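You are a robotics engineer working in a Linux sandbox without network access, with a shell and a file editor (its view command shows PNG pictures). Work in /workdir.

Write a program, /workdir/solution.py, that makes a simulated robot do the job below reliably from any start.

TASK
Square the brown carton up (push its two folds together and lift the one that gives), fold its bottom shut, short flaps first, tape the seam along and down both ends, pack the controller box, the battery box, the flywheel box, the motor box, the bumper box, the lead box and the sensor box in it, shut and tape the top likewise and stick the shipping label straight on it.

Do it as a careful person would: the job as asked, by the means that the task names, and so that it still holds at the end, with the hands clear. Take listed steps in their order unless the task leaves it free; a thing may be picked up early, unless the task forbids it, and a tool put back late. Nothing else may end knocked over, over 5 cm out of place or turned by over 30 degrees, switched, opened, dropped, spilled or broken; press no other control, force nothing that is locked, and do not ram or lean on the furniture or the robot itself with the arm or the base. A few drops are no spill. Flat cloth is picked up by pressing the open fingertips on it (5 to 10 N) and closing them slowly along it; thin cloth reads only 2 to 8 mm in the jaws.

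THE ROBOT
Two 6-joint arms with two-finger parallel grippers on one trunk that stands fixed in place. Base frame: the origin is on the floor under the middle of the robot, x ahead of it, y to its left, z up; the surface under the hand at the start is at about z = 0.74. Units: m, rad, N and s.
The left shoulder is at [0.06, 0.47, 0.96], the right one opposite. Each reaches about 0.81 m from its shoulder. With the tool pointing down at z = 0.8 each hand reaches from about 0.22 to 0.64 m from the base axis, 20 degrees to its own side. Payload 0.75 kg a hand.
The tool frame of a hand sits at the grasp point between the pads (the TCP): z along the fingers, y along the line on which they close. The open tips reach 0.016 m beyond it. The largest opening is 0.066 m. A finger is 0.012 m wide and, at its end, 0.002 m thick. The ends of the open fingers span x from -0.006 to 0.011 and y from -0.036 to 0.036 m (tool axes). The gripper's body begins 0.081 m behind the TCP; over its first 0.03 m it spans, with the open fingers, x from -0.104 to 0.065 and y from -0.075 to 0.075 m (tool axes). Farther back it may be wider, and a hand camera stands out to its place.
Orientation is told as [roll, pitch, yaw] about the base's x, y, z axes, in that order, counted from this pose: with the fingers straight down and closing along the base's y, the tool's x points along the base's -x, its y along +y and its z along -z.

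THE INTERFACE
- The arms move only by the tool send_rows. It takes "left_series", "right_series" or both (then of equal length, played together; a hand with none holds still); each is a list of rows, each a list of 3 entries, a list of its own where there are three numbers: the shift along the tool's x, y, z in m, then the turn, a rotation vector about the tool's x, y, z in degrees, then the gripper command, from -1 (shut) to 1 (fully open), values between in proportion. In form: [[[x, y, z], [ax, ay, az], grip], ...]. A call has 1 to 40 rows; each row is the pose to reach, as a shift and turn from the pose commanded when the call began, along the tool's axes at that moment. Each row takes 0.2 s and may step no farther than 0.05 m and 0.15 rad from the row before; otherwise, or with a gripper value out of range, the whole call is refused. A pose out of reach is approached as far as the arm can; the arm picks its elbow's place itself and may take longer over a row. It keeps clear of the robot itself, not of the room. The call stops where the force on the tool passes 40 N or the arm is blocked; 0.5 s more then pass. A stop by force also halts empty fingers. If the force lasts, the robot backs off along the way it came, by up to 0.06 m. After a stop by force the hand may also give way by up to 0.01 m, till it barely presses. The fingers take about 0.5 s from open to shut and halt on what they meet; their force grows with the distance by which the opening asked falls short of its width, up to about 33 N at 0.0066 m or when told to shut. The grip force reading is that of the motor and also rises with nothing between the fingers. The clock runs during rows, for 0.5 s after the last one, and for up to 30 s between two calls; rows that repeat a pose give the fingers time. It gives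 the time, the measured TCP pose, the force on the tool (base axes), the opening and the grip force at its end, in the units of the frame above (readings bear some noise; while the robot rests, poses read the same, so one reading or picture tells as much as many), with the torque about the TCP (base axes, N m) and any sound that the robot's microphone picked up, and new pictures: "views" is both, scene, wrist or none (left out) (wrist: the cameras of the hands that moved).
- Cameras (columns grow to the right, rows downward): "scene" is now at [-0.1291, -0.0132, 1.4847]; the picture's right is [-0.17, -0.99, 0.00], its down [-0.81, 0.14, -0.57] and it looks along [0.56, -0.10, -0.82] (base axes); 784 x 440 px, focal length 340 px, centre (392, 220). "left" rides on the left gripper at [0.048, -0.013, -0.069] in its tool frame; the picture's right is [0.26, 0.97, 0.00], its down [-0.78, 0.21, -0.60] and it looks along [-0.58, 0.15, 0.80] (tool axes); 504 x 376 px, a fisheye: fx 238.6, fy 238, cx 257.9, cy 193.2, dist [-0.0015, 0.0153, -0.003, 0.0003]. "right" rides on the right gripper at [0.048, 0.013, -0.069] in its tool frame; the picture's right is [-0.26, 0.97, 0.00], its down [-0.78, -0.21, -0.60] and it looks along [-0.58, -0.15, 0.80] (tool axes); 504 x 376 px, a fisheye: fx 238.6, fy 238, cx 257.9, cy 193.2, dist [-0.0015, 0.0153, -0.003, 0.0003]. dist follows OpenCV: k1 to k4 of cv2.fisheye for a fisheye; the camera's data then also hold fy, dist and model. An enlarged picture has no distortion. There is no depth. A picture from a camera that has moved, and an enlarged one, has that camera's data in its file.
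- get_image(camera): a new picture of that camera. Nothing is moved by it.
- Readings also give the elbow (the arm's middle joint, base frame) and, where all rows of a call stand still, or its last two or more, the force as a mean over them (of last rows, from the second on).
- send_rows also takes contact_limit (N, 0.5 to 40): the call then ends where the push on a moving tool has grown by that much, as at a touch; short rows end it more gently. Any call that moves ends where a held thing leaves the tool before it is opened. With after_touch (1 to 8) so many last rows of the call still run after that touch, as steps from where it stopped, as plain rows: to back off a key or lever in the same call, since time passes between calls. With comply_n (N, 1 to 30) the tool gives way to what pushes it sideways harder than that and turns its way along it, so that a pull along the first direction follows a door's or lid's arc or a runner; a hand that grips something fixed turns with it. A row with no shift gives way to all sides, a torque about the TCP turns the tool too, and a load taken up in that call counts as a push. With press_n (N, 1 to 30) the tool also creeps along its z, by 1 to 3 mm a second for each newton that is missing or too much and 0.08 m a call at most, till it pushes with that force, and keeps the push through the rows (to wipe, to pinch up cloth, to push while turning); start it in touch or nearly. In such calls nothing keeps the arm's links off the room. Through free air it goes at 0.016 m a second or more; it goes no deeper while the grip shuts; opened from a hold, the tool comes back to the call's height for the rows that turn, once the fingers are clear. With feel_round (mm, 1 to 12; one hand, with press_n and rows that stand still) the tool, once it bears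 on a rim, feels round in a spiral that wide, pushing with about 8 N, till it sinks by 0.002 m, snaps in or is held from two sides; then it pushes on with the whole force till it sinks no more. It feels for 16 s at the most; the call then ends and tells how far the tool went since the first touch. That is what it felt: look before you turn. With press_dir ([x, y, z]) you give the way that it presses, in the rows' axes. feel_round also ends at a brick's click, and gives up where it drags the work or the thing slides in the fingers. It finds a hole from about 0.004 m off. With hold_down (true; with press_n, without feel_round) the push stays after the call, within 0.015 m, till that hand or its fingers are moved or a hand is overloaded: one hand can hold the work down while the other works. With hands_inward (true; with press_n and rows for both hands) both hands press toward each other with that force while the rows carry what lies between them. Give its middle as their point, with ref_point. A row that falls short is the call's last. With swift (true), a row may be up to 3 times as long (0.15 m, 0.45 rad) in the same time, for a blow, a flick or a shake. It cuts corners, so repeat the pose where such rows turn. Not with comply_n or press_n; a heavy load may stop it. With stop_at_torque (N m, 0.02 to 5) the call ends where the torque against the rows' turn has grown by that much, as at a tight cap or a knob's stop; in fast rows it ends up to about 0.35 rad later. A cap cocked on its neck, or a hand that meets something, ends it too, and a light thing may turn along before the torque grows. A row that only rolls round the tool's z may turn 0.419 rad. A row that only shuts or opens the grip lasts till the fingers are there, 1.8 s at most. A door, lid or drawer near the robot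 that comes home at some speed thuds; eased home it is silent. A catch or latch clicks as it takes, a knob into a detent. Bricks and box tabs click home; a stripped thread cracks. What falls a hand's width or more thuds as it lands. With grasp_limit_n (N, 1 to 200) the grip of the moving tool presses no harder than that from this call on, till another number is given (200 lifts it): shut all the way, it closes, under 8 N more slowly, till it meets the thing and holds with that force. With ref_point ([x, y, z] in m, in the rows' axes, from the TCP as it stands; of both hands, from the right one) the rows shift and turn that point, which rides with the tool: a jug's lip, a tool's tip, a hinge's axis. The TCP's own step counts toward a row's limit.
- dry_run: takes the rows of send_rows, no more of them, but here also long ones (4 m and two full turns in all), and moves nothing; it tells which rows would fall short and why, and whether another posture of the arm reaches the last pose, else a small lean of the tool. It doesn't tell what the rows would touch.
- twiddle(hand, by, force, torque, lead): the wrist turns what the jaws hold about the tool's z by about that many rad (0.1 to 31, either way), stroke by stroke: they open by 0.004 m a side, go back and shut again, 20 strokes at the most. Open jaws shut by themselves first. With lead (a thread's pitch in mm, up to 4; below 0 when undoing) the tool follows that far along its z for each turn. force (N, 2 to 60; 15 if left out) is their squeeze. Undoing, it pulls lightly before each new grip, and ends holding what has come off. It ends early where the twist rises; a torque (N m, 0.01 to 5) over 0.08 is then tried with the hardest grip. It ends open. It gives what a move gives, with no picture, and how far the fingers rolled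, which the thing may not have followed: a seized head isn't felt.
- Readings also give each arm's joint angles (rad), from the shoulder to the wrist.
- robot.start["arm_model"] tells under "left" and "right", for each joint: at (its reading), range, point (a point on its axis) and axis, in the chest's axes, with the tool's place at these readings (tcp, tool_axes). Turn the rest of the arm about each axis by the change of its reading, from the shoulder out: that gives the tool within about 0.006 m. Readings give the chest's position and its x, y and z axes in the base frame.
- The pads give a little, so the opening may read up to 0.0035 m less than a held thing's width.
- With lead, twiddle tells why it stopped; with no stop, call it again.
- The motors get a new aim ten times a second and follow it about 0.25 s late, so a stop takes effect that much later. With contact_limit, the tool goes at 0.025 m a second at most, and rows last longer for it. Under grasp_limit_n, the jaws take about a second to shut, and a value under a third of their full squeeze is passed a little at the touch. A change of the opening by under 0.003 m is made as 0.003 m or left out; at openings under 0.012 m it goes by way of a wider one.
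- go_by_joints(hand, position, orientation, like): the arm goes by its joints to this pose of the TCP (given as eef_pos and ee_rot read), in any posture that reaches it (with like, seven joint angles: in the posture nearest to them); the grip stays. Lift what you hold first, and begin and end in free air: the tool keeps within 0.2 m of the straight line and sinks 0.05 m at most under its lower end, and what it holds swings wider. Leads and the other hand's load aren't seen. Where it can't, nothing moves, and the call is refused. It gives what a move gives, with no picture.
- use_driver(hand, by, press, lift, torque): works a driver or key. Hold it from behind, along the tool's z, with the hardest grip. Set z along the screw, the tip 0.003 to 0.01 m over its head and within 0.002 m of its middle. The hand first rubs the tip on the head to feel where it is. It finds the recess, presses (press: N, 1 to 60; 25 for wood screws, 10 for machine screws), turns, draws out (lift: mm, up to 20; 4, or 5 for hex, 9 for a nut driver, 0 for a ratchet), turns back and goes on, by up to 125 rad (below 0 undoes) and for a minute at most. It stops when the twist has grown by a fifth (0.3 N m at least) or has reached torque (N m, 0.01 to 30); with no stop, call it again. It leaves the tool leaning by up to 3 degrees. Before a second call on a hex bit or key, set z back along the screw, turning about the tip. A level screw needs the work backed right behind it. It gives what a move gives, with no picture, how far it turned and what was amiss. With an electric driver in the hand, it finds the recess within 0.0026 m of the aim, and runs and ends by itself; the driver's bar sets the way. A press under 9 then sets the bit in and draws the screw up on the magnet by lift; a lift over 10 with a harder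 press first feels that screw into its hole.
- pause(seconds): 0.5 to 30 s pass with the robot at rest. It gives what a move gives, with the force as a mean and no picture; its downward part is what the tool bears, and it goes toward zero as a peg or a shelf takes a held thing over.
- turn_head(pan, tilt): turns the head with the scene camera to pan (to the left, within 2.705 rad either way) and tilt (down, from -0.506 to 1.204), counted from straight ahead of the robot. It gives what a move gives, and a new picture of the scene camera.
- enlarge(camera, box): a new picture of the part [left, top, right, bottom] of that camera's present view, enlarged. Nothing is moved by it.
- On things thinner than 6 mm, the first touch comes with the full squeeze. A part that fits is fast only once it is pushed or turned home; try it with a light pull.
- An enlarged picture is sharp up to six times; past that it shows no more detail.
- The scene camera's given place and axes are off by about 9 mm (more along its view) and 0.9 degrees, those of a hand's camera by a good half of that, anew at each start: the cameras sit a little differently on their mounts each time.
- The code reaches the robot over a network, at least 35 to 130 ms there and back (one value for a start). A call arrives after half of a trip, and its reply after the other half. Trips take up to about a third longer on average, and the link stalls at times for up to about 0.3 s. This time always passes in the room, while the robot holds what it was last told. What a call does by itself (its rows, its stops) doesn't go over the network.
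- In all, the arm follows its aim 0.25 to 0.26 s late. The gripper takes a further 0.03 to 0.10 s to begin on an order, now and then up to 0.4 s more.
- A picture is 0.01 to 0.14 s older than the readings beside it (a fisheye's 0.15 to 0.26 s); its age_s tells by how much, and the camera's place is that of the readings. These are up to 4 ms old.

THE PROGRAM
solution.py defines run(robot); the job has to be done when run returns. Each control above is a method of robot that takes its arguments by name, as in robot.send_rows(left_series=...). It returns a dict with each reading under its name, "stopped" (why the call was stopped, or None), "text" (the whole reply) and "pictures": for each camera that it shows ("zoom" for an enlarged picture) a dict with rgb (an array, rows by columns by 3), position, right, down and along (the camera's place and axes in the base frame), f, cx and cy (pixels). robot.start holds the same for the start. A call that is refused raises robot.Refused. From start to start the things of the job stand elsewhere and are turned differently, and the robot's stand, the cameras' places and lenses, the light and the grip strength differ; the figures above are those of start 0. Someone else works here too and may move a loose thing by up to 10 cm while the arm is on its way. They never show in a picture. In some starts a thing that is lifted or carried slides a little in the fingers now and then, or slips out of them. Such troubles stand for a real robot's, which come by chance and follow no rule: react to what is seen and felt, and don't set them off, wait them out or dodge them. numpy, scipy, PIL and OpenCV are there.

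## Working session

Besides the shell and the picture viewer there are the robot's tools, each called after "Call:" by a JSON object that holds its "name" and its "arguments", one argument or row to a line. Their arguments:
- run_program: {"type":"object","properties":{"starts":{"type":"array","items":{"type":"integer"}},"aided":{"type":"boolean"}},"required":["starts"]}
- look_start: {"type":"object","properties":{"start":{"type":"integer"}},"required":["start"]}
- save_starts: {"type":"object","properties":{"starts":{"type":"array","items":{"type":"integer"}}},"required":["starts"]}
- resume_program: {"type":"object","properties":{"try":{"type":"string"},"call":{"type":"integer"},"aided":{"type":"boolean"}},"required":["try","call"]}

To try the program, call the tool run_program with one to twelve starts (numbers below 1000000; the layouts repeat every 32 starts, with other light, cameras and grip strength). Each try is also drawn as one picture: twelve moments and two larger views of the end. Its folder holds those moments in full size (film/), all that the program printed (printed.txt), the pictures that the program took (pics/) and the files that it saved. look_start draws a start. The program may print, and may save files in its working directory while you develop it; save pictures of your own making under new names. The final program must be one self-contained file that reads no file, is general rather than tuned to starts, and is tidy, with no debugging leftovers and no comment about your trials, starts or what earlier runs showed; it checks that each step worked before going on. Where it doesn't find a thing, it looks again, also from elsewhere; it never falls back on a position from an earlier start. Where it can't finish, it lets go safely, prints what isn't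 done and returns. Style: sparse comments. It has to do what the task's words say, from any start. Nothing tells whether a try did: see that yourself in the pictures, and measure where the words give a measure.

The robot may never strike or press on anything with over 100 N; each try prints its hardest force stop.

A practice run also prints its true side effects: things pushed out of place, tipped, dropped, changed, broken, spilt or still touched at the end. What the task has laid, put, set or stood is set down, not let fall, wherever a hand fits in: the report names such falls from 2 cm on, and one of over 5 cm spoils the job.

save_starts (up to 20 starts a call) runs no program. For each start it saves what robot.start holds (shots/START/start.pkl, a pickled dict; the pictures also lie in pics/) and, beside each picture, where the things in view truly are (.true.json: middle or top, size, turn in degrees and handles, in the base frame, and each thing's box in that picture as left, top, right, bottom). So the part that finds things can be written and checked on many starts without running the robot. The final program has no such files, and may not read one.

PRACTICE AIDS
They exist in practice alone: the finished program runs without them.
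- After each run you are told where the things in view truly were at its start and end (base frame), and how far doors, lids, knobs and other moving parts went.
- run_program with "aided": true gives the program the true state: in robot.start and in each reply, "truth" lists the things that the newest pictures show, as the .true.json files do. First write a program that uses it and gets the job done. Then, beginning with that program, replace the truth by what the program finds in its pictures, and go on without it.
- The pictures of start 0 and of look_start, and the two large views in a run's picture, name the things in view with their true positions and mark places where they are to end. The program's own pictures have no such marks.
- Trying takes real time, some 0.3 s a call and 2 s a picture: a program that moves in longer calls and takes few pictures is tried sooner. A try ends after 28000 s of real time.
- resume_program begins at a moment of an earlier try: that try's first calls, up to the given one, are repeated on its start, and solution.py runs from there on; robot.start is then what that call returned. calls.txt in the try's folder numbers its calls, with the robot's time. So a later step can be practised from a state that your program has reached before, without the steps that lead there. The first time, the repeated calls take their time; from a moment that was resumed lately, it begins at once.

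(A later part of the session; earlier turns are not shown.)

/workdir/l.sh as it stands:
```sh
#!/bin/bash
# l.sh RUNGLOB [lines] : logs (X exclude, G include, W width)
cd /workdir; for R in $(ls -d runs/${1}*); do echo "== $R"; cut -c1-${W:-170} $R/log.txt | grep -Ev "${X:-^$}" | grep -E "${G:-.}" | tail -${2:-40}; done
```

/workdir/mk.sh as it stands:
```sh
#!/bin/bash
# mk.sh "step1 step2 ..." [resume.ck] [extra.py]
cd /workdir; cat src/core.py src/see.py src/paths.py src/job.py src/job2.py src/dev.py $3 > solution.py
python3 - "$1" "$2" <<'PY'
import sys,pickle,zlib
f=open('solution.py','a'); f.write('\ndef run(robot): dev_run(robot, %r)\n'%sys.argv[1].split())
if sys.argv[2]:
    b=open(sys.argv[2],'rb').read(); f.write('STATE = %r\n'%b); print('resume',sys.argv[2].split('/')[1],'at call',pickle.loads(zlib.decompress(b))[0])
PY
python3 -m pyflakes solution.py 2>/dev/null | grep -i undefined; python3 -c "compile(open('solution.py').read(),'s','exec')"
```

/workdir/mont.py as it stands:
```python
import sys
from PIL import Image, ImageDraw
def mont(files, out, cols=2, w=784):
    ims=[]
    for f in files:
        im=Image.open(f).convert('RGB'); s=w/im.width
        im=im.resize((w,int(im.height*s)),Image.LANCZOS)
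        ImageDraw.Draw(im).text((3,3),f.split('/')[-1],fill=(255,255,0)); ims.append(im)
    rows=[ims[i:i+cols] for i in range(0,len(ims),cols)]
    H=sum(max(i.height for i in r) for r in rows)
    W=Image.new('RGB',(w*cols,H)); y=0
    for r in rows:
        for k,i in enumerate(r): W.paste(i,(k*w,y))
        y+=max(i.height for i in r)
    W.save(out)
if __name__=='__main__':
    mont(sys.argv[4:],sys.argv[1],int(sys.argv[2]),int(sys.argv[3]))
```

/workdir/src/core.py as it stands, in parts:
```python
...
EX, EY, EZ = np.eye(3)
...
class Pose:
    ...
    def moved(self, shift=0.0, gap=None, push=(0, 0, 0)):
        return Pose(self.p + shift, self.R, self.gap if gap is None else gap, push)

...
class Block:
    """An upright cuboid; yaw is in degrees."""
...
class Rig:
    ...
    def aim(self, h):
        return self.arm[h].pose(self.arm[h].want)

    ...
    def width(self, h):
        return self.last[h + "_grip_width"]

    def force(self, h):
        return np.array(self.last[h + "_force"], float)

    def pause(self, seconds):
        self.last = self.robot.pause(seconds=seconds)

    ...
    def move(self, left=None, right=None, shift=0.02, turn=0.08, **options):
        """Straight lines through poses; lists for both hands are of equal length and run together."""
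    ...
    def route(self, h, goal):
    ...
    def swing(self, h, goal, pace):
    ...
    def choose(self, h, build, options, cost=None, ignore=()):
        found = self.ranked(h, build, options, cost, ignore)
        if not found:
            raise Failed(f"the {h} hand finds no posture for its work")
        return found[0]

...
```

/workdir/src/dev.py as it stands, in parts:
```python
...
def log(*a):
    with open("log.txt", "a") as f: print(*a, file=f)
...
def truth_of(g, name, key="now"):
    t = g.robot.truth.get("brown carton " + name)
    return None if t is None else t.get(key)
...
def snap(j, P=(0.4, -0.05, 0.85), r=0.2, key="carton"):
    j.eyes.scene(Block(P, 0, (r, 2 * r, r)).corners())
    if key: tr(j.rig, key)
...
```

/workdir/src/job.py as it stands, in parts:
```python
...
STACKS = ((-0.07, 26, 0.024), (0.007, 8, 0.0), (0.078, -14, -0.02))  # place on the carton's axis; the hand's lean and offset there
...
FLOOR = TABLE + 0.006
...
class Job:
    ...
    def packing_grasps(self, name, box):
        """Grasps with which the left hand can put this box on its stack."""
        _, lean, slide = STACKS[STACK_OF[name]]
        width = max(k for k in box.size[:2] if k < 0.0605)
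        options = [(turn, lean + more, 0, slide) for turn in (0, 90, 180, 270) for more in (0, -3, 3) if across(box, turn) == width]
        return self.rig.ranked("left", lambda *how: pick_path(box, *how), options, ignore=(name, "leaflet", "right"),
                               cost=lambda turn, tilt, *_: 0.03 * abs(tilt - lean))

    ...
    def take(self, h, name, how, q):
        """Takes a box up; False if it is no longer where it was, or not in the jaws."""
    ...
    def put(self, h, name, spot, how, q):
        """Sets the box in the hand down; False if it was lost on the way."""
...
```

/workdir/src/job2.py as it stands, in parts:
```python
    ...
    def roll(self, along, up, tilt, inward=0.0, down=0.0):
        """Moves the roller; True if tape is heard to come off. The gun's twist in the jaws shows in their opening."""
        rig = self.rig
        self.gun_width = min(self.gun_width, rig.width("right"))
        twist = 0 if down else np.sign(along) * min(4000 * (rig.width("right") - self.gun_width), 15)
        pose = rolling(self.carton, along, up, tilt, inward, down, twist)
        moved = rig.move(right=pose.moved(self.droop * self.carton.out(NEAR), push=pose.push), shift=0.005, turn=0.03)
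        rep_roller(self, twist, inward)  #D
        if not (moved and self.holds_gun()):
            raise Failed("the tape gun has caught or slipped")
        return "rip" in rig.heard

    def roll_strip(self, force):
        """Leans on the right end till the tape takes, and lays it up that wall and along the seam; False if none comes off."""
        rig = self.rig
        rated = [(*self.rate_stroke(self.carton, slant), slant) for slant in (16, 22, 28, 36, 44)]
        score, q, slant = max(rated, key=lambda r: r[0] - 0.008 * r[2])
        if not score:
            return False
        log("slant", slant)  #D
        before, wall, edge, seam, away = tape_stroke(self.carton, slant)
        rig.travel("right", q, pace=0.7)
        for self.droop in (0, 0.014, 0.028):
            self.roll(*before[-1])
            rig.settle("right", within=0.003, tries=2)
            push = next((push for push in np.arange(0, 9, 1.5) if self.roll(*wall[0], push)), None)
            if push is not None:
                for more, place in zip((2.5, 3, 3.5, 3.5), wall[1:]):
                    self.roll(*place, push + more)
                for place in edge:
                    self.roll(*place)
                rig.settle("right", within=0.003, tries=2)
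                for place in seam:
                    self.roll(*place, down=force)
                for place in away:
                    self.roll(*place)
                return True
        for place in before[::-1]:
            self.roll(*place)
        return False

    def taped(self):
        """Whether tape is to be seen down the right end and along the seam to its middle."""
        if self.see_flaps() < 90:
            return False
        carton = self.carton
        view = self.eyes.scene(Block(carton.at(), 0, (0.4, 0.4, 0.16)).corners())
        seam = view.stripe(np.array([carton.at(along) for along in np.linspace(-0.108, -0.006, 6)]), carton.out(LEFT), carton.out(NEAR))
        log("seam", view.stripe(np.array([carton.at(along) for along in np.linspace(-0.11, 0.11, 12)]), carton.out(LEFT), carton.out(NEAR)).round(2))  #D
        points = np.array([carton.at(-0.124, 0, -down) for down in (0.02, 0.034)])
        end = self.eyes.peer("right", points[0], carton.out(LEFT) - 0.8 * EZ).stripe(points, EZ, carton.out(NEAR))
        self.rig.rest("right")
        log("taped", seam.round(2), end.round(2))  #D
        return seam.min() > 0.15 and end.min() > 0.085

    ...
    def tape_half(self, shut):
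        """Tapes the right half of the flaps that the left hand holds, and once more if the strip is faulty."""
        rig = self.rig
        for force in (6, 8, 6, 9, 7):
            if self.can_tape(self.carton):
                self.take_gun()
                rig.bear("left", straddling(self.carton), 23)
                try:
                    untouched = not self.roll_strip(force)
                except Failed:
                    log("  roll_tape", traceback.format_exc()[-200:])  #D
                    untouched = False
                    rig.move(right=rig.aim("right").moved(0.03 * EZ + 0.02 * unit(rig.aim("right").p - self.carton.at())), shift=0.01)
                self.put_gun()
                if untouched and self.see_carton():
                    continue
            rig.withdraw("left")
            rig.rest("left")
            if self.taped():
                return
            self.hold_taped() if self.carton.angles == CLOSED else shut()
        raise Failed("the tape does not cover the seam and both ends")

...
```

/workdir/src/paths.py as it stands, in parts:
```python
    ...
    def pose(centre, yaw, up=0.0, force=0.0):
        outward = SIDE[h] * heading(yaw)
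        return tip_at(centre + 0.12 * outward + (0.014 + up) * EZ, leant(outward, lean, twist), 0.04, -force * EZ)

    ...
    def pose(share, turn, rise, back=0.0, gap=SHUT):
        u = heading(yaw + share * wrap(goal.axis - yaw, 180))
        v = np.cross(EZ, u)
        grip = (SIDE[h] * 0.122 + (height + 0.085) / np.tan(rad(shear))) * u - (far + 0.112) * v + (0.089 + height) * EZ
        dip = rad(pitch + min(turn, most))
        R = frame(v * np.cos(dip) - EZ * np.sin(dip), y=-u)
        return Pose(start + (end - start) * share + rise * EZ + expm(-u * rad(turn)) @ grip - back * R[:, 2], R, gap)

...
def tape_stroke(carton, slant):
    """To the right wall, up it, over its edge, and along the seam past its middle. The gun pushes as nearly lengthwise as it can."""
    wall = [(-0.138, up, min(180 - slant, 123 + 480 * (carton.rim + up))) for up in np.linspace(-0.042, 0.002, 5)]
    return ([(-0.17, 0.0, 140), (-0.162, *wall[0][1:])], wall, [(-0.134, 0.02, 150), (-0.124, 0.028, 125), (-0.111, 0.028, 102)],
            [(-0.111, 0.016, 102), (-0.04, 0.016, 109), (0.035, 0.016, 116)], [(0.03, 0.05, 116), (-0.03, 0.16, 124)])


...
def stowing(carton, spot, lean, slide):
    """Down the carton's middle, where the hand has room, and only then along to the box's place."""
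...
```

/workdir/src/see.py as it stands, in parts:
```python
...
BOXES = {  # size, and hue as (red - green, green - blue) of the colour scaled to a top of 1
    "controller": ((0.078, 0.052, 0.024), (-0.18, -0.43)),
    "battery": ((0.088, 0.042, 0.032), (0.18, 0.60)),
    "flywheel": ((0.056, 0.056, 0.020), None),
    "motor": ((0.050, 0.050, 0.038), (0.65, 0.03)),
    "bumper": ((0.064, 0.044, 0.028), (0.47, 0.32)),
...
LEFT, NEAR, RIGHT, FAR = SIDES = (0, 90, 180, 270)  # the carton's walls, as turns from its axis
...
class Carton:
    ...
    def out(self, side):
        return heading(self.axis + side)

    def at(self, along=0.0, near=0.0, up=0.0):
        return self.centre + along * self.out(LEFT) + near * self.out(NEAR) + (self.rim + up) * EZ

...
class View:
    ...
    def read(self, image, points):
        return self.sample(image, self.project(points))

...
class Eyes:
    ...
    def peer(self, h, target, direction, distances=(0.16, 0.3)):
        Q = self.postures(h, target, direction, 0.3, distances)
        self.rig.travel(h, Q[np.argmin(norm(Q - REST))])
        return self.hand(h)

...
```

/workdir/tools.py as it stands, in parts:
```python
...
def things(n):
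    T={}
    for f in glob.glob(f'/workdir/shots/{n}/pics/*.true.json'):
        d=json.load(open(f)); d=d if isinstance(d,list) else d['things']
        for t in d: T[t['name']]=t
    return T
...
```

```bash
cd /workdir && ls runs/100_start3/pics | grep -v json | tr '\n' ' '; cd runs/100_start3/pics; python3 ../../../mont.py /workdir/pics/m.png 2 504 $(ls *right.png | tail -2); sed -n '/def stripe/,/^$/p' /workdir/src/see.py
```

```text
219_zoom.png 220_zoom.png 221_zoom.png 222_zoom.png 226_zoom.png 238_zoom.png 239_zoom.png 242_zoom.png 253_zoom.png 254_zoom.png 258_zoom.png 278_zoom.png 279_zoom.png 284_zoom.png 326_zoom.png 332_zoom.png 333_zoom.png 335_right.png 337_zoom.png 338_zoom.png 342_zoom.png 353_zoom.png 358_zoom.png 368_zoom.png 371_zoom.png 373_zoom.png 378_zoom.png 421_zoom.png 426_zoom.png 427_zoom.png 429_right.png     def stripe(self, points, along, across):
        """How clearly a band as wide as the tape stands out from the card at points of its middle line."""
        def colour(off):
            patch = cuboid(np.linspace(-0.005, 0.005, 7), off + np.linspace(-0.004, 0.004, 7), (0,))[:, :2] @ np.array([along, across])
            logs = np.log([self.read(self.rgb[..., k], points[:, None] + patch).mean(1) for k in range(3)]).T
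            return logs - 0.5 * logs.mean(1, keepdims=True)
```

View /workdir/pics/m.png

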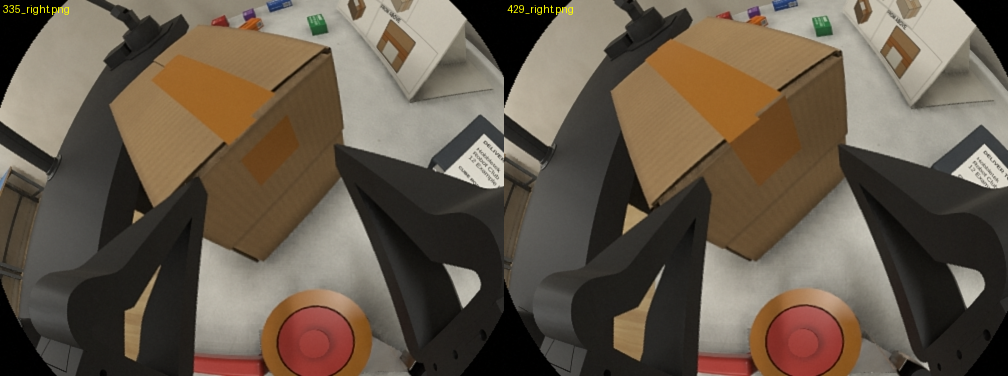

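```bash
cd /workdir && python3 - <<'EOF'
p=open('src/paths.py').read()
p=p.replace("for up in np.linspace(-0.042, 0.002, 5)]","for up in (-0.045, -0.033, -0.021, -0.01, -0.001, 0.006)]")
p=p.replace("(-0.111, 0.028, 102)],\n            [(-0.111, 0.016, 102)","(-0.114, 0.028, 102)],\n            [(-0.114, 0.016, 102)")
open('src/paths.py','w').write(p)
s=open('src/job2.py').read()
s=s.replace("zip((2.5, 3, 3.5, 3.5), wall[1:])","zip((2.5, 3, 3.5, 3.5, 3.5), wall[1:])")
s=s.replace("pose.moved(self.droop * self.carton.out(NEAR), push=pose.push)","pose.moved((self.droop - 0.001 * abs(twist) * (inward > 0)) * self.carton.out(NEAR), push=pose.push)")
s=s.replace("def taped(self):","def taped(self, depth):").replace("for down in (0.02, 0.034)])\n        end = self.eyes.peer(\"right\", points[0]","for down in (0.008, 0.026, depth)])\n        end = self.eyes.peer(\"right\", points[1]")
s=s.replace("for force in (6, 8, 6, 9, 7):\n            if self.can_tape","for force, depth in ((6, 0.044), (8, 0.044), (6, 0.03), (9, 0.03), (7, 0.03)):\n            if self.can_tape").replace("if self.taped():","if self.taped(depth):")
open('src/job2.py','w').write(s)
EOF
./mk.sh "$(cat ALL)" runs/100_start3/tape_bottom.ck
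```

```text
resume 100_start3 at call 381
```

Call:
{"name": "resume_program", "arguments": {
  "try": "100_start3",
  "call": 381,
  "aided": true
}}

```text
start 3: the program ran to its end; ended at 998 s after 62 calls; force stops 0; side effects: sp board is still touched; picture: runs/101_start3/film.png
truly, at the start (base frame, m): brown carton middle [0.489, -0.05, 0.742], turned -92.0 degrees; controller box middle [0.505, 0.13, 0.752], turned -101.0 degrees; brown carton inside top [0.444, -0.049, 0.828], turned -92.0 degrees; battery box middle [0.381, 0.266, 0.756], turned 0.0 degrees; flywheel box middle [0.304, 0.369, 0.75], turned 136.0 degrees; motor box middle [0.312, 0.184, 0.759], turned 14.0 degrees; bumper box middle [0.422, 0.351, 0.754], turned 41.0 degrees; lead box middle [0.595, 0.228, 0.753], turned -96.0 degrees; sensor box middle [0.404, 0.164, 0.751], turned 42.0 degrees; shipping label middle [0.668, -0.286, 0.815], turned -66.0 degrees; brown carton front bottom flap middle [0.395, -0.048, 0.742], turned to 0.0 degrees (shut 90.0, open 0.0); brown carton left bottom flap middle [0.4, -0.013, 0.749], turned to 0.0 degrees (shut 90.0, open 0.0); brown carton back bottom flap middle [0.39, -0.217, 0.752], turned to 0.0 degrees (shut 90.0, open 0.0); brown carton right bottom flap middle [0.393, -0.253, 0.745], turned to -0.0 degrees (shut 90.0, open 0.0); brown carton left wall middle [0.49, -0.015, 0.749], turned to 2.0 degrees (shut 90.0, open 0.0); brown carton back wall middle [0.484, -0.22, 0.752], turned to 178.0 degrees (shut 90.0, open 0.0)
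truly, at the end (base frame, m): brown carton middle [0.198, -0.133, 0.792], turned 94.0 degrees; controller box middle [0.305, -0.118, 0.941], turned -76.0 degrees; battery box middle [0.381, 0.266, 0.756], turned 0.0 degrees; flywheel box middle [0.304, 0.369, 0.75], turned 136.0 degrees; motor box middle [0.318, 0.479, 0.759], turned 91.0 degrees; bumper box middle [0.422, 0.351, 0.754], turned 41.0 degrees; lead box middle [0.595, 0.228, 0.753], turned -96.0 degrees; sensor box middle [0.422, 0.477, 0.751], turned 90.0 degrees; shipping label middle [0.668, -0.286, 0.815], turned -66.0 degrees; brown carton back top flap middle [0.37, -0.126, 0.886], turned to 1.1 degrees (shut 90.0, open 0.0); brown carton right top flap middle [0.275, -0.009, 0.882], turned to 1.3 degrees (shut 90.0, open 0.0); brown carton front top flap middle [0.197, -0.133, 0.886], turned to -0.6 degrees (shut 90.0, open 0.0); brown carton left top flap middle [0.294, -0.252, 0.882], turned to -0.7 degrees (shut 90.0, open 0.0); brown carton back wall middle [0.371, -0.126, 0.793], turned to 88.0 degrees (shut 90.0, open 0.0); brown carton right wall middle [0.275, -0.008, 0.792], turned to 92.0 degrees (shut 90.0, open 0.0); brown carton left wall middle [0.294, -0.251, 0.792], turned to 92.0 degrees (shut 90.0, open 0.0)
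truly, parts that move: brown carton front bottom flap turns from 90 (shut) to 0 (open) degrees: 0 at the start, -0.1 to 90.4 on the way, 90.3 at the end; brown carton left bottom flap turns from 90 (shut) to 0 (open) degrees: 0 at the start, -1.4 to 153.3 on the way, 90 at the end; brown carton back bottom flap turns from 90 (shut) to 0 (open) degrees: 0 at the start, -0.2 to 90.4 on the way, 90 at the end; brown carton right bottom flap turns from 90 (shut) to 0 (open) degrees: -0 at the start, -1.2 to 154 on the way, 91.9 at the end; brown carton left wall turns from 90 (shut) to 0 (open) degrees: 2 at the start, 2 to 92.1 on the way, 92 at the end; brown carton back wall turns from 90 (shut) to 0 (open) degrees: 178 at the start, 87.9 to 178 on the way, 88 at the end; brown carton right wall turns from 90 (shut) to 0 (open) degrees: 88.6 at the start, 88 to 92.1 on the way, 92 at the end; brown carton left top flap turns from 90 (shut) to 0 (open) degrees: 0 at the start, -0.9 to 0 on the way, -0.7 at the end
```

```bash
cd /workdir && X='flap [0-9]|  T |gun share' W=190 ./l.sh 101 50
```

```text
== runs/101_start3
   carton [ 0.403 -0.141] 125 (90, 90, 90, 90) share 0.85 err [4. 1.] 0 tilt None bb90 bw88 fb90 lb93 lw92 rb94 rw92
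agree 2.37 {'left': (50, 90, 0), 'right': (56, 90, -15)}
   carton [ 0.402 -0.141] 125 (90, 90, 90, 90) share 0.84 err [3. 1.] 0 tilt None bb90 bw88 fb90 lb93 lw92 rb94 rw92
squeezed #388 t=869 l tip[ 0.289 -0.097  0.926] e[ 3. -1.  8.] r[-1. -0. -0.] F[-11.  20.  -1.] w66.1
squeezed #388 t=869 r tip[ 0.398 -0.271  0.918] e[-1.  0. -2.] r[-0.  0.  0.] F[ 15. -18.   2.] w66.1
0.20490995619238334
hang #391 t=888 l tip[0.456 0.052 0.985] e[-2. -2. -6.] r[ 1. -0. -0.] F[-5. 18. -2.] w66.1
hang #391 t=888 r tip[ 0.469 -0.151  0.996] e[-2.  3. -1.] r[-1. -0.  1.] F[ -3. -18.   0.] w66.1
0.2041655860153911
CK lay_down #395 t=905
   tube [ 0.43  -0.054] -85 shear 90 share 0.78 err [-35.  -8.] -180 92.0 92.0
agree 1.79 {'left': (15, 90), 'right': (15, 90)}
   tube [ 0.423 -0.054] -85 shear 90 share 0.76 err [-43.  -8.] -180 92.0 92.0
   tube [ 0.423 -0.054] -85 shear 90 share 0.73 err [-43.  -8.] -180 92.0 92.0
agree 1.82 {'left': (15, 90), 'right': (15, 90)}
   tube [ 0.423 -0.054] -85 shear 90 share 0.75 err [-43.  -8.] -180 92.0 92.0
pinch #413 t=932 l tip[0.317 0.058 0.883] e[ 1. -0.  0.] r[ 0. -0. -0.] F[-1. -0.  4.] w2.9
pinch #413 t=932 r tip[ 0.337 -0.184  0.884] e[-1.  1.  1.] r[ 1. -0. -0.] F[ 0. -2.  2.] w2.5
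stood #414 t=939 l tip[0.368 0.079 0.896] e[-2. -2.  5.] r[-1.  0. -1.] F[-1. -1. 12.] w2.9
stood #414 t=939 r tip[ 0.43  -0.153  0.898] e[-3.  1.  8.] r[ 0.  1. -1.] F[ 3.  2. 18.] w2.7
   carton [ 0.347 -0.048] 102 (0, 0, 0, 0) share 0.78 err [8. 0.] -3 tilt None bb90 bw88 fb90 lb90 lw92 rb92 rw92
   carton [ 0.348 -0.048] 102 (0, 0, 0, 0) share 0.79 err [9. 0.] -3 tilt None bb90 bw88 fb90 lb90 lw92 rb92 rw92
   carton [ 0.349 -0.048] 102 (0, 0, 0, 0) share 0.76 err [10.  0.] -3 tilt None bb90 bw88 fb90 lb90 lw92 rb92 rw92
drag (0, 0, 1)
pinch #425 t=963 r tip[ 0.262 -0.068  0.893] e[-1. -1. -2.] r[-0. -0.  1.] F[-0. -3.  5.] w2.5
   carton [ 0.378 -0.034] 121 (0, 0, 0, 0) share 0.83 err [39. 14.] 16 tilt None bb90 bw88 fb90 lb90 lw92 rb92 rw92
CK turn_over #430 t=975
pack controller (180, 23, 0, 0.024)
   see controller near [4. 2. 0.] yaw 0 share 0.92
   grasp controller left (180, 23, 0, 0.024) finger-truth y 2 box [4. 3. 0.] lag [-2.  0.  0.] w -1.8
   carton [ 0.306 -0.105] 104 (0, 0, 0, 0) share 0.63 err [12.  0.] -3 tilt None bb90 bt5 bw88 fb90 lb90 lw92 rb92 rw92
   carton [ 0.294 -0.126] 91 (0, 0, 0, 0) share 0.67 err [10.  1.] -3 tilt None bb90 bw88 fb90 lb90 lw92 rb92 rw92
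FAIL #443 pack:2046>stow:2014>choose:488 Failed('the left hand finds no posture for its work')
```

View /workdir/runs/101_start3/film.png

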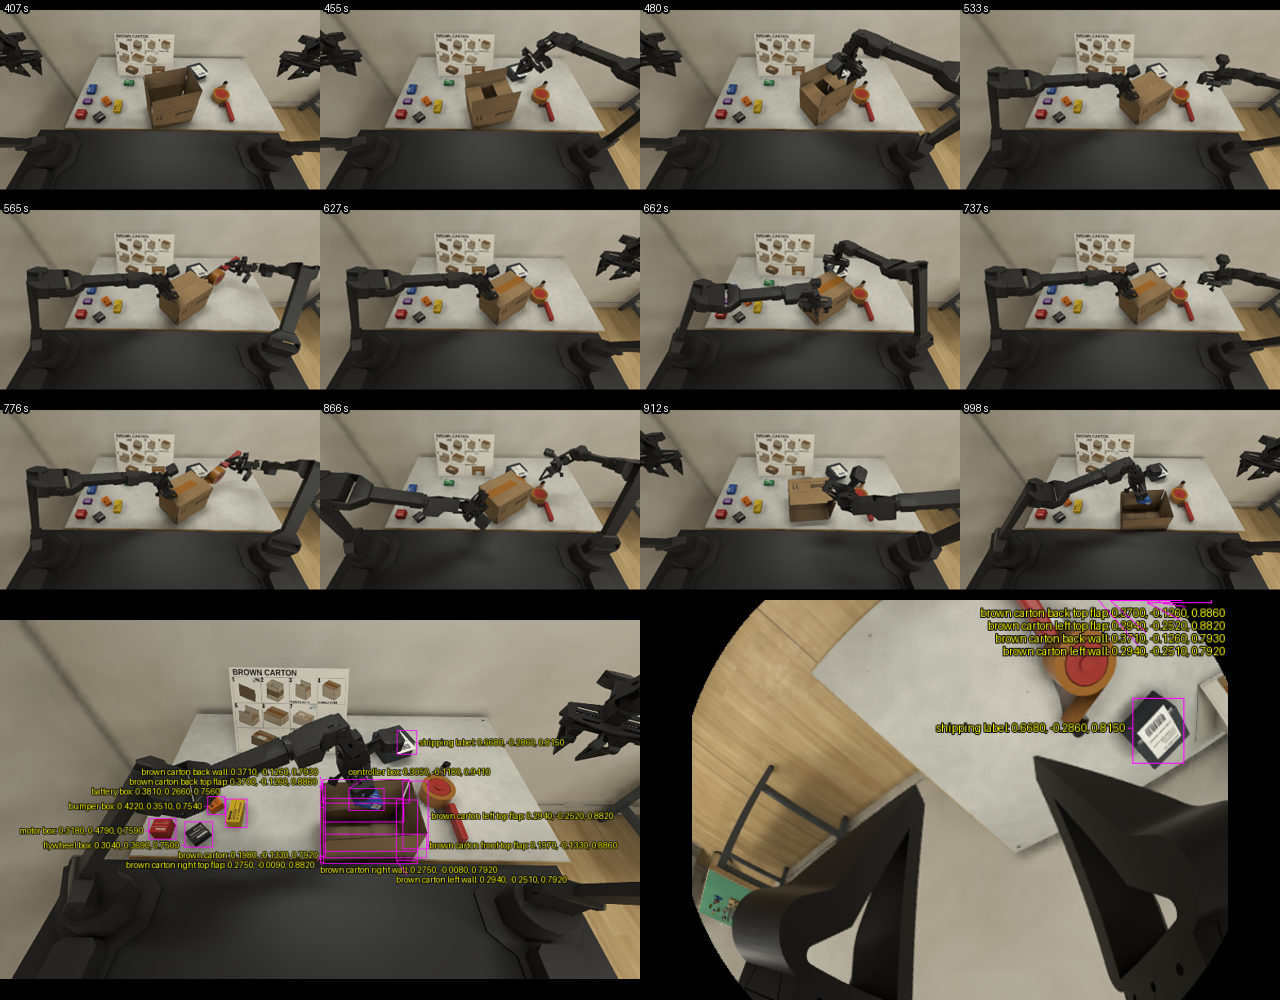

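```bash
cd /workdir && tail -16 runs/101_start3/calls.txt | cut -c1-150; cd runs/101_start3/pics; python3 ../../../mont.py /workdir/pics/m.png 3 480 $(ls *zoom.png | tail -3)
```

```text
428 968.7 s send_rows
429 974.9 s send_rows
430 975.0 s enlarge
431 976.1 s send_rows
432 979.0 s send_rows
433 979.8 s send_rows
434 981.5 s send_rows
435 983.0 s send_rows
436 984.4 s send_rows
437 986.5 s send_rows
438 991.3 s send_rows
439 993.3 s send_rows
440 993.4 s enlarge
441 995.8 s send_rows
442 997.6 s send_rows
443 997.7 s enlarge
```

View /workdir/pics/m.png

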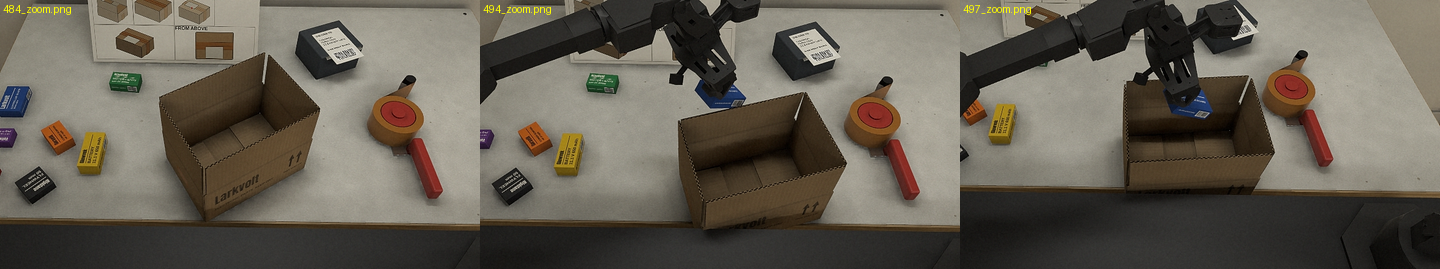

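```bash
cd /workdir && sed -n 1,62p src/see.py; sed -n '/def find_box/,/def find_flat/p' src/see.py
```

```text
# ------------------------------------------------------------------ shapes

BOXES = {  # size, and hue as (red - green, green - blue) of the colour scaled to a top of 1
    "controller": ((0.078, 0.052, 0.024), (-0.18, -0.43)),
    "battery": ((0.088, 0.042, 0.032), (0.18, 0.60)),
    "flywheel": ((0.056, 0.056, 0.020), None),
    "motor": ((0.050, 0.050, 0.038), (0.65, 0.03)),
    "bumper": ((0.064, 0.044, 0.028), (0.47, 0.32)),
    "lead": ((0.070, 0.040, 0.026), (-0.47, 0.33)),
    "sensor": ((0.052, 0.038, 0.022), (0.24, -0.42)),
}
ARM_ERRORS = np.repeat((0.015, 0.05, 0.005, 0.004, 0.008), 3)  # arm joints, wrist joints, base, camera place and turn
CARD, RED = (0.19, 0.215), (0.62, 0.04)


def cuboid(x, y, z):
    return np.array(list(itertools.product(x, y, z)), float)


def prism(profile, near, far=None):
    """A profile in x and z, drawn out along y."""
    return np.array([(x, y, z) for x, z in profile for y in (-near, far or near)])


def disc(x, y, radius, z):
    return np.array([(x + radius * np.cos(a), y + radius * np.sin(a), k) for a in np.arange(24) * np.pi / 12 for k in z])


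def placed(shape, centre, yaw):
    return [centre + piece @ rot_z(rad(yaw)).T for piece in shape]


FLAT = [prism([(-0.205, 0), (-0.205, 0.008), (-0.035, 0.014), (0.205, 0.014), (0.205, 0.006), (0.035, 0)], 0.0485),
        prism([(-0.201, 0.004), (-0.201, 0.008), (-0.039, 0.014), (-0.039, 0.01)], 0.1327),
        prism([(-0.031, 0.01), (-0.031, 0.014), (0.201, 0.014), (0.201, 0.01)], 0.1365),
        prism([(-0.201, 0), (-0.201, 0.004), (0.031, 0.004), (0.031, 0)], 0.1365),
        prism([(0.039, 0), (0.039, 0.004), (0.201, 0.01), (0.201, 0.006)], 0.1327)]
GUN = [cuboid((-0.063, 0.065), (-0.011, 0.011), (0.014, 0.044)), disc(0.125, 0.023, 0.037, (0.055,))]
FEEDER = [cuboid((-0.06, 0.06), (-0.034, 0.075), (0, 0.072))]
LABEL = [cuboid((-0.038, 0.038), (-0.057, 0.057), (0.075,))]
ON_FLAPS, UPRIGHT = 0.187, 0.105  # height of the upper hinges over the table
LEFT, NEAR, RIGHT, FAR = SIDES = (0, 90, 180, 270)  # the carton's walls, as turns from its axis
CLOSED = (90, 90, 90, 90)


def section(notch, shear=90):
    """The outline of the four walls, or of the narrower flaps, with the end walls at that angle."""
    up, out = heading(shear)[:2], heading(shear - 90)[:2]
    return [p for i in (-1, 1) for k in (-1, 1) for p in (vec(i * (0.12 - notch), k * 0.004) + k * 0.085 * up,
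                                                          vec(i * 0.12, 0) + k * (0.085 - notch) * up + i * 0.004 * out)]


def tube(shear, far):
    """The lying carton, its end walls raised by that angle; `far` is how far it reaches beyond its walls' middle."""
    middle = vec(0, 0.004) + 0.085 * heading(shear)[:2]
    return [prism(section(0, shear) + middle, 0.0485), prism(section(0.004, shear) + middle, 0.135, far)]


class Carton:
    """The standing carton: its middle on the table, its long axis, its rim's height and its upper flaps' angles."""
    def find_box(self, name, near=None, floor=TABLE):
        """The box as a Block, on whichever face it lies, and how well it fits."""
        size, hue = BOXES[name]
        field, best = self.likeness(hue), (None, 0.0)
        spots = self.blobs(field, size[0] * size[1], floor + 0.015)[:6] if near is None else [near]
        for order in ((0, 1, 2), (0, 2, 1), (1, 2, 0)):
            x, y, z = (size[k] for k in order)
            shape = [CORNERS * (x, y, z) / 2]
            for spot in spots:
                spot = vec(*spot[:2], floor + z / 2)
                centre, yaw, share = self.fit(field, shape, *self.search(field, shape, spot, range(0, 180, 12), 0.024, 0.004))
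                inside = np.nan_to_num(self.read(field, centre + CORNERS * (x, y, z) / 4 @ rot_z(rad(yaw)).T)).mean()
                if inside > 0.4 and share > best[1] + 0.1 * (best[0] is not None and best[0].size[2] != z):
                    best = Block(centre, yaw, (x, y, z)), share
            if best[1] > 0.8:
                break
        return best

    def find_flat(self, centre=None, yaw=None, radius=0.024):
```

```bash
cd /workdir && cat > x1.py <<'EOF'

def tb(j, tag, name):
    t = j.rig.robot.truth[name + " box"]; p = j.rig.pose("left")
    log(tag, name, "in tool", ((np.array(t["centre"]) - p.p) @ p.R * 1000).round(), "tilt", t.get("tilt"), "tcp", p.p, "w", round(j.rig.width("left") * 1000, 1), "F", j.rig.force("left").round(), truth_of(j.rig, "inside", "top"))
def exp(j):
    rig = j.rig
    for name in ("controller", "battery"):
        how, q = j.packing_grasps(name, j.things[name])[0]; home = j.things[name]
        j.take("left", name, how, q); snap(j, (.45, .2, .8), .5, None); tb(j, "up", name)
        rig.pause(5); tb(j, "5s", name)
        spot = Block((*j.carton.at(STACKS[0][0])[:2], FLOOR + .012), j.carton.axis, j.things[name].size)
        path = stowing(j.carton, spot, how[1], how[3])
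        _, q2 = rig.choose("left", lambda: path, [()], ignore=("carton", "table", "right", *BOXES))
        start = rig.arm["left"].want
        for via in rig.route("left", q2):
            a = rig.arm["left"].want
            for t in (.33, .67, 1):
                rig.swing("left", a + (via - a) * t, .8); tb(j, "via", name)
        rig.move(left=rig.aim("left").moved(.08 * EZ))
        j.put("left", name, Block(home.centre, home.yaw + how[0], spot.size), how, q)
EOF
./mk.sh "turn_over exp" runs/101_start3/turn_over.ck x1.py
```

```text
resume 101_start3 at call 430
```

Call:
{"name": "resume_program", "arguments": {
  "try": "101_start3",
  "call": 430,
  "aided": true
}}

```text
start 3: the program ran to its end; ended at 1063 s after 49 calls; force stops 0; side effects: none; picture: runs/102_start3/film.png
truly, at the start (base frame, m): brown carton middle [0.489, -0.05, 0.742], turned -92.0 degrees; controller box middle [0.505, 0.13, 0.752], turned -101.0 degrees; brown carton inside top [0.444, -0.049, 0.828], turned -92.0 degrees; battery box middle [0.381, 0.266, 0.756], turned 0.0 degrees; flywheel box middle [0.304, 0.369, 0.75], turned 136.0 degrees; motor box middle [0.312, 0.184, 0.759], turned 14.0 degrees; bumper box middle [0.422, 0.351, 0.754], turned 41.0 degrees; lead box middle [0.595, 0.228, 0.753], turned -96.0 degrees; sensor box middle [0.404, 0.164, 0.751], turned 42.0 degrees; shipping label middle [0.668, -0.286, 0.815], turned -66.0 degrees; brown carton front bottom flap middle [0.395, -0.048, 0.742], turned to 0.0 degrees (shut 90.0, open 0.0); brown carton left bottom flap middle [0.4, -0.013, 0.749], turned to 0.0 degrees (shut 90.0, open 0.0); brown carton back bottom flap middle [0.39, -0.217, 0.752], turned to 0.0 degrees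 (shut 90.0, open 0.0); brown carton right bottom flap middle [0.393, -0.253, 0.745], turned to -0.0 degrees (shut 90.0, open 0.0); brown carton left wall middle [0.49, -0.015, 0.749], turned to 2.0 degrees (shut 90.0, open 0.0); brown carton back wall middle [0.484, -0.22, 0.752], turned to 178.0 degrees (shut 90.0, open 0.0)
truly, at the end (base frame, m): brown carton middle [0.296, -0.08, 0.792], turned 122.0 degrees; controller box middle [0.529, 0.48, 0.752], turned 1.0 degrees; battery box middle [0.38, 0.267, 0.756], turned 0.0 degrees; flywheel box middle [0.304, 0.369, 0.75], turned 136.0 degrees; motor box middle [0.318, 0.479, 0.759], turned 91.0 degrees; bumper box middle [0.422, 0.351, 0.754], turned 41.0 degrees; lead box middle [0.595, 0.228, 0.753], turned -96.0 degrees; sensor box middle [0.422, 0.477, 0.751], turned 90.0 degrees; shipping label middle [0.668, -0.286, 0.815], turned -66.0 degrees; brown carton right wall middle [0.306, 0.067, 0.792], turned to 92.0 degrees (shut 90.0, open 0.0); brown carton right top flap middle [0.307, 0.066, 0.882], turned to 1.3 degrees (shut 90.0, open 0.0); brown carton right bottom flap middle [0.328, 0.029, 0.746], turned to 90.1 degrees (shut 90.0, open 0.0); brown carton back wall middle [0.446, 0.007, 0.792], turned to 88.0 degrees (shut 90.0, open 0.0); brown carton back top flap middle [0.447, 0.007, 0.886], turned to -0.6 degrees (shut 90.0, open 0.0); brown carton back bottom flap middle [0.41, -0.016, 0.742], turned to 90.0 degrees (shut 90.0, open 0.0); brown carton front top flap middle [0.296, -0.08, 0.886], turned to -0.6 degrees (shut 90.0, open 0.0)
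truly, parts that move: brown carton front bottom flap turns from 90 (shut) to 0 (open) degrees: 0 at the start, 0 to 90.3 on the way, 90.3 at the end; brown carton left bottom flap turns from 90 (shut) to 0 (open) degrees: 0 at the start, 0 to 92.9 on the way, 90 at the end; brown carton back bottom flap turns from 90 (shut) to 0 (open) degrees: 0 at the start, 0 to 90.3 on the way, 90 at the end; brown carton right bottom flap turns from 90 (shut) to 0 (open) degrees: -0 at the start, -0 to 94.1 on the way, 90.1 at the end; brown carton left wall turns from 90 (shut) to 0 (open) degrees: 2 at the start, 2 to 92.1 on the way, 92 at the end; brown carton back wall turns from 90 (shut) to 0 (open) degrees: 178 at the start, 87.9 to 178 on the way, 88 at the end; brown carton left top flap turns from 90 (shut) to 0 (open) degrees: 0 at the start, -0.9 to 0 on the way, -0.7 at the end; brown carton right wall turns from 90 (shut) to 0 (open) degrees: 92.1 at the start, 92 to 92.1 on the way, 92 at the end
```

```bash
cd /workdir && W=190 ./l.sh 102 50
```

```text
== runs/102_start3
   see controller near [3. 2. 0.] yaw 0 share 0.97
   grasp controller left (180, 23, 0, 0.024) finger-truth y 2 box [2. 3. 0.] lag [-1.  0.  0.] w -1.8
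up controller in tool [-16.  -2.  18.] tilt 0 tcp [0.505 0.481 0.821] w 50.2 F [-1. -0. -3.] [0.37, -0.034, 0.748]
5s controller in tool [-16.  -2.  19.] tilt 0 tcp [0.507 0.482 0.825] w 50.2 F [-0.  0. -2.] [0.37, -0.034, 0.748]
via controller in tool [-16.  -3.  19.] tilt 1 tcp [0.543 0.351 0.87 ] w 50.2 F [-4.  1. -0.] [0.37, -0.034, 0.748]
via controller in tool [-16.  -2.  20.] tilt 2 tcp [0.527 0.204 0.926] w 50.2 F [-4.  3. -1.] [0.37, -0.034, 0.748]
via controller in tool [-18.  -3.  20.] tilt 4 tcp [0.459 0.073 0.985] w 50.2 F [-3.  3. -1.] [0.37, -0.034, 0.748]
via controller in tool [-17.  -3.  20.] tilt 2 tcp [0.435 0.036 0.985] w 50.2 F [-5.  4. -1.] [0.37, -0.034, 0.748]
via controller in tool [-18.  -3.  19.] tilt 1 tcp [ 0.406 -0.     0.982] w 50.2 F [-4.  4. -2.] [0.37, -0.034, 0.748]
via controller in tool [-18.  -3.  19.] tilt 3 tcp [ 0.374 -0.031  0.98 ] w 50.2 F [-4.  5. -3.] [0.37, -0.034, 0.748]
   see controller put [5. 1. 0.] yaw -0 share 1.00
   see battery near [5. 2. 0.] yaw -1 share 0.99
   grasp battery left (180, 26, 0, 0.024) finger-truth y 2 box [3. 4. 0.] lag [-4.  2. -1.] w -0.6
up battery in tool [-15.  -1.  16.] tilt 1 tcp [0.36  0.268 0.822] w 41.4 F [ 0. -1. -4.] [0.37, -0.034, 0.748]
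5s battery in tool [-15.  -1.  16.] tilt 0 tcp [0.361 0.268 0.824] w 41.4 F [ 1. -0. -3.] [0.37, -0.034, 0.748]
via battery in tool [-15.  -1.  16.] tilt 4 tcp [0.41  0.222 0.873] w 41.4 F [-3.  2. -1.] [0.37, -0.034, 0.748]
via battery in tool [-15.  -1.  15.] tilt 10 tcp [0.448 0.179 0.932] w 41.4 F [-2.  2. -1.] [0.37, -0.034, 0.748]
via battery in tool [-14.  -2.  16.] tilt 16 tcp [0.472 0.136 1.001] w 41.4 F [-4.  3. -2.] [0.37, -0.034, 0.748]
via battery in tool [-15.  -2.  16.] tilt 9 tcp [0.452 0.076 0.998] w 41.4 F [-4.  3. -2.] [0.37, -0.034, 0.748]
via battery in tool [-16.  -2.  17.] tilt 3 tcp [0.418 0.019 0.989] w 41.4 F [-3.  5. -2.] [0.37, -0.034, 0.748]
via battery in tool [-17.  -4.  17.] tilt 6 tcp [ 0.375 -0.031  0.98 ] w 41.4 F [-4.  5. -3.] [0.37, -0.034, 0.748]
   see battery put [6. 1. 0.] yaw -0 share 1.00
CK exp #479 t=1063
DONE
```

```bash
cd /workdir && sed -n '/def likeness/,/def find_box/p' src/see.py; sed -n '/def find_flat/,/^class Eyes/p' src/see.py
```

```text
    def likeness(self, hue):
        """How much each pixel has of a hue, from 0 to 1; None stands for black."""
        if hue is None:
            return np.clip((0.68 - self.light) / 0.3, 0, 1) * np.clip((0.2 - norm(self.hue)) / 0.06, 0, 1)
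        hue = np.array(hue, np.float32)
        share = self.hue @ hue / (hue @ hue)
        off = norm(self.hue - share[..., None] * hue) / (0.035 + 0.075 * norm(hue))
        fits = np.clip(2 - off, 0, 1) * np.clip((1.7 - share) / 0.25, 0, 1) * np.clip((self.light - 0.14) / 0.06, 0, 1)
        return np.clip(share, 0, 1) * fits

    def card(self):
        """The likeness to card; NaN where something dark stands before it."""
        dark = (self.light < 0.3) & (norm(self.hue) < 0.15)
        dark = cv2.morphologyEx(dark.astype(np.uint8), cv2.MORPH_OPEN, np.ones((9, 9), np.uint8))
        return np.where(cv2.dilate(dark, np.ones((5, 5), np.uint8)), np.float32("nan"), self.likeness(CARD))

    def outline(self, pieces, spacing=0.005):
        """Points on the silhouette of convex pieces, and its direction at each."""
        axes = frame(np.vstack(pieces).mean(0) - self.position, x=EY)

        def flat(points):
            d = (points - self.position) @ axes
            return d[..., :2] / d[..., 2:]

        rings = [v[cv2.convexHull(flat(v).astype(np.float32) * 1000, returnPoints=False)[:, 0]] for v in pieces]
        found = []
        for ring in rings:
            for a, b in zip(ring, np.roll(ring, -1, 0)):
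                n = int(round(norm(b - a) / spacing))
                found += [np.r_[a + (b - a) * (k + 0.5) / n, unit(b - a)] for k in range(n)]
        points, along = np.hsplit(np.array(found), 2)
        beside = flat(points) + 0.002 * unit(flat(points + 0.001 * along) - flat(points))[:, ::-1] * (1, -1)
        keep = np.ones(len(points), bool)
        for ring in rings:
            a = flat(ring)
            outward = (np.roll(a, -1, 0) - a)[:, ::-1] * (1, -1)
            keep &= ((beside[:, None] - a) * outward).sum(-1).max(1) > 0
        return points[keep], along[keep]

    def normals(self, points, along):
        pixels = self.project(points)
        return pixels, unit(self.project(points + 0.001 * along) - pixels)[:, ::-1] * (1, -1)

    def edges(self, field, points, along, reach):
        """The steps in a field near outline points: which have one, their normals, and the pixels of the steps."""
        pixels, normal = self.normals(points, along)
        offsets = np.arange(-np.ceil(reach) - 4, np.ceil(reach) + 4.1, 0.5)
        profile = self.sample(field, pixels[:, None] + normal[:, None] * offsets[:, None])
        total = np.cumsum(np.nan_to_num(profile), 1)
        step = (2 * total[:, 6:-6] - total[:, :-12] - total[:, 12:]) / 6
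        step[np.isnan(profile[:, :-12] + profile[:, 12:])] = 0
        offsets = offsets[6:-6] + 0.25
        best = np.argmax((step * (1 - 0.25 * np.abs(offsets) / offsets.max()))[:, 1:-1], 1) + 1
        a, b, c = (step[np.arange(len(step)), best + k] for k in (-1, 0, 1))
        at = offsets[best] + 0.25 * np.clip((a - c) / np.minimum(a - 2 * b + c, -1e-6), -2, 2)
        return (b > 0.33) & (b >= a - 0.01) & (b >= c - 0.01), normal, pixels + normal * at[:, None]

    def search(self, field, shape, centre, yaws, radius, step):
        """The place on a grid round the centre, and the yaw, at which a shape's outline has the most contrast."""
        grid = np.arange(-radius, radius + step / 2, step)
        shifts, width = cuboid(grid, grid, (0,)), max(2.0, 0.8 * step * self.scale(centre))
        field, best = cv2.GaussianBlur(np.nan_to_num(field), (0, 0), width / 2), (-9.0,)
        for yaw in yaws:
            points, along = self.outline(placed(shape, centre, yaw), max(0.006, 1.2 * step))
            normal, pixels = self.normals(points, along)[1] * width, self.project(points + shifts[:, None])
            score = np.nan_to_num(self.sample(field, pixels - normal) - self.sample(field, pixels + normal)).mean(1)
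            best = max(best, (score.max(), centre + shifts[score.argmax()], yaw), key=lambda b: b[0])
        return best[1:]

    def fit(self, field, shape, centre, yaw, reaches=(0.008, 0.004, 0.003)):
        """Slides a shape onto the edges of a field; gives its place, its yaw and the share of its outline found."""
        scale, share = self.scale(centre), 0.0
        for reach in reaches:
            points, along = self.outline(placed(shape, centre, yaw), 0.003)
            good, normal, target = self.edges(field, points, along, reach * scale)
            if good.sum() < 12:
                return centre, yaw, 0.0

            def misfit(x):
                moved = centre + vec(x[0], x[1], 0) + (points[good] - centre) @ rot_z(x[2]).T
                return np.r_[((self.project(moved) - target[good]) * normal[good]).sum(1) / scale / reach, x * (3, 3, 0.3)]

            result = least_squares(misfit, np.zeros(3), loss="cauchy", f_scale=0.3, x_scale=(1, 1, 10))
            if norm(result.x[:2]) > 0.005 + 2 * reach:
                return centre, yaw, 0.0
            centre, yaw = centre + vec(*result.x[:2], 0), yaw + np.degrees(result.x[2])
            visible = max(np.isfinite(self.read(field, points)).sum(), 0.6 * len(points))
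            share = np.clip(2 - 2 * np.abs(result.fun[:-3]), 0, 1).sum() / visible
        return centre, yaw, share

    def blobs(self, field, area, z):
        """Middles of the patches of a field that are about as large as an area, the largest first."""
        size = 1 + 2 * int(0.005 * self.scale(vec(0.45, 0, TABLE)))
        mask = cv2.morphologyEx((field > 0.6).astype(np.uint8), cv2.MORPH_CLOSE, np.ones((size, size), np.uint8))
        stats, middles = cv2.connectedComponentsWithStats(mask)[2:]
        found = [(n, self.point(middle + 0.5, z)) for n, middle in zip(stats[1:, 4], middles[1:]) if n > 15]
        found = [(n / self.scale(p) ** 2 / area, p) for n, p in found if 0.2 < p[0] < 0.85 and -0.8 < p[1] < 0.75]
        return [p for n, p in sorted(found, key=lambda f: -f[0]) if 0.12 < n < 8]

    def find_box(self, name, near=None, floor=TABLE):
    def find_flat(self, centre=None, yaw=None, radius=0.024):
        field = self.card()
        if centre is None:
            centre, yaw = self.search(field, FLAT, vec(0.42, -0.1, TABLE), range(-138, -41, 6), 0.3, 0.02)
        guess = self.search(field, FLAT, centre, yaw + np.arange(-9, 10, 3), radius, radius / 5)
        return self.fit(field, FLAT, *guess, reaches=(0.012, 0.006, 0.003))

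    def find_card(self, build, options, centre, yaw):
        """The option whose shape fits the card best, near a place or else farther off: (option, centre, yaw, share)."""
        field, best = self.card(), (None, centre, yaw, 0.0)
        for wide in (False, True):
            for option in options:
                shape = build(option)
                guess = self.search(field, shape, centre, yaw + np.arange(-40, 41, 10), 0.144, 0.016) if wide else (centre, yaw)
                guess = self.search(field, shape, guess[0], guess[1] + np.arange(-8, 9, 4), 0.024, 0.006)
                best = max(best, (option, *self.fit(field, shape, *guess, reaches=(0.012, 0.007))), key=lambda b: b[3])
            if best[3] > 0.45:
                break
        return best

    def find_gun(self):
        field = self.likeness(RED)
        fits = [self.fit(field, GUN, *self.search(field, GUN, vec(*spot[:2], TABLE), range(-60, 61, 5), 0.03, 0.006))
                for spot in self.blobs(field, 0.005, TABLE + 0.03)[:5]]
        return max(fits, key=lambda f: f[2], default=(None, 0.0, 0.0))

    def find_label(self, near=None):
        """The label on its feeder: looked for where it was and at the dark feeder, and placed by its own edges."""
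        dark, pale = self.likeness(None), np.clip((self.light - 0.4) / 0.4, 0, 1)
        guesses = [self.search(dark, FEEDER, vec(*spot[:2], TABLE), range(-130, -45, 6), 0.048, 0.008)
                   for spot in self.blobs(dark, 0.016, TABLE + 0.04)[:5]] + ([near] if near else [])
        guesses = [self.search(pale, LABEL, centre, yaw + np.arange(-12, 13, 3), 0.018, 0.003) for centre, yaw in guesses]
        fits = [self.fit(pale, LABEL, *guess, reaches=(0.004, 0.003)) for guess in guesses]
        return max(fits, key=lambda f: f[2], default=(None, 0.0, 0.0))

    def find_label_over(self, spot, axis, profile):
        """The label, of this shape from the side, on or over the carton."""
        pale = np.clip(1.4 - norm(cv2.GaussianBlur(self.hue, (0, 0), 1)) / 0.16, 0, 1)
        shape = [prism(profile, 0.038)]
        guess = self.search(pale, shape, spot, axis + np.arange(-28, 29, 4), 0.032, 0.004)
        return self.fit(pale, shape, *guess, reaches=(0.005, 0.003))

    def stripe(self, points, along, across):
        """How clearly a band as wide as the tape stands out from the card at points of its middle line."""
        def colour(off):
            patch = cuboid(np.linspace(-0.005, 0.005, 7), off + np.linspace(-0.004, 0.004, 7), (0,))[:, :2] @ np.array([along, across])
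            logs = np.log([self.read(self.rgb[..., k], points[:, None] + patch).mean(1) for k in range(3)]).T
            return logs - 0.5 * logs.mean(1, keepdims=True)

        steps = [[norm(colour(off + k * 0.015) - colour(off + k * 0.034)) for k in (-1, 1)] for off in np.linspace(-0.012, 0.012, 5)]
        return np.nan_to_num(np.fmin.reduce(steps, 1)).max(0)

    def find_table(self):
        """The x of the table's near edge and the y of its left edge."""
        pale = np.clip(1.5 - norm(cv2.GaussianBlur(self.hue, (0, 0), 1.5)) / 0.03, 0, 1) * (self.light > 0.4)
        xs, ys = np.arange(0.1, 0.66, 0.005), np.arange(-0.6, 0.85, 0.005)
        top = np.nan_to_num(self.read(pale, cuboid(xs, ys, (TABLE,)))).reshape(len(xs), -1)
        rows, columns = top[:, ys < 0.35].mean(1), top[xs > 0.32].mean(0)
        near = xs[np.argmax(np.cumsum(0.2 - rows))]
        return near, ys[np.argmax(np.cumsum(np.where(ys < 0.3, 1, columns - 0.35)))]


class Eyes:
```

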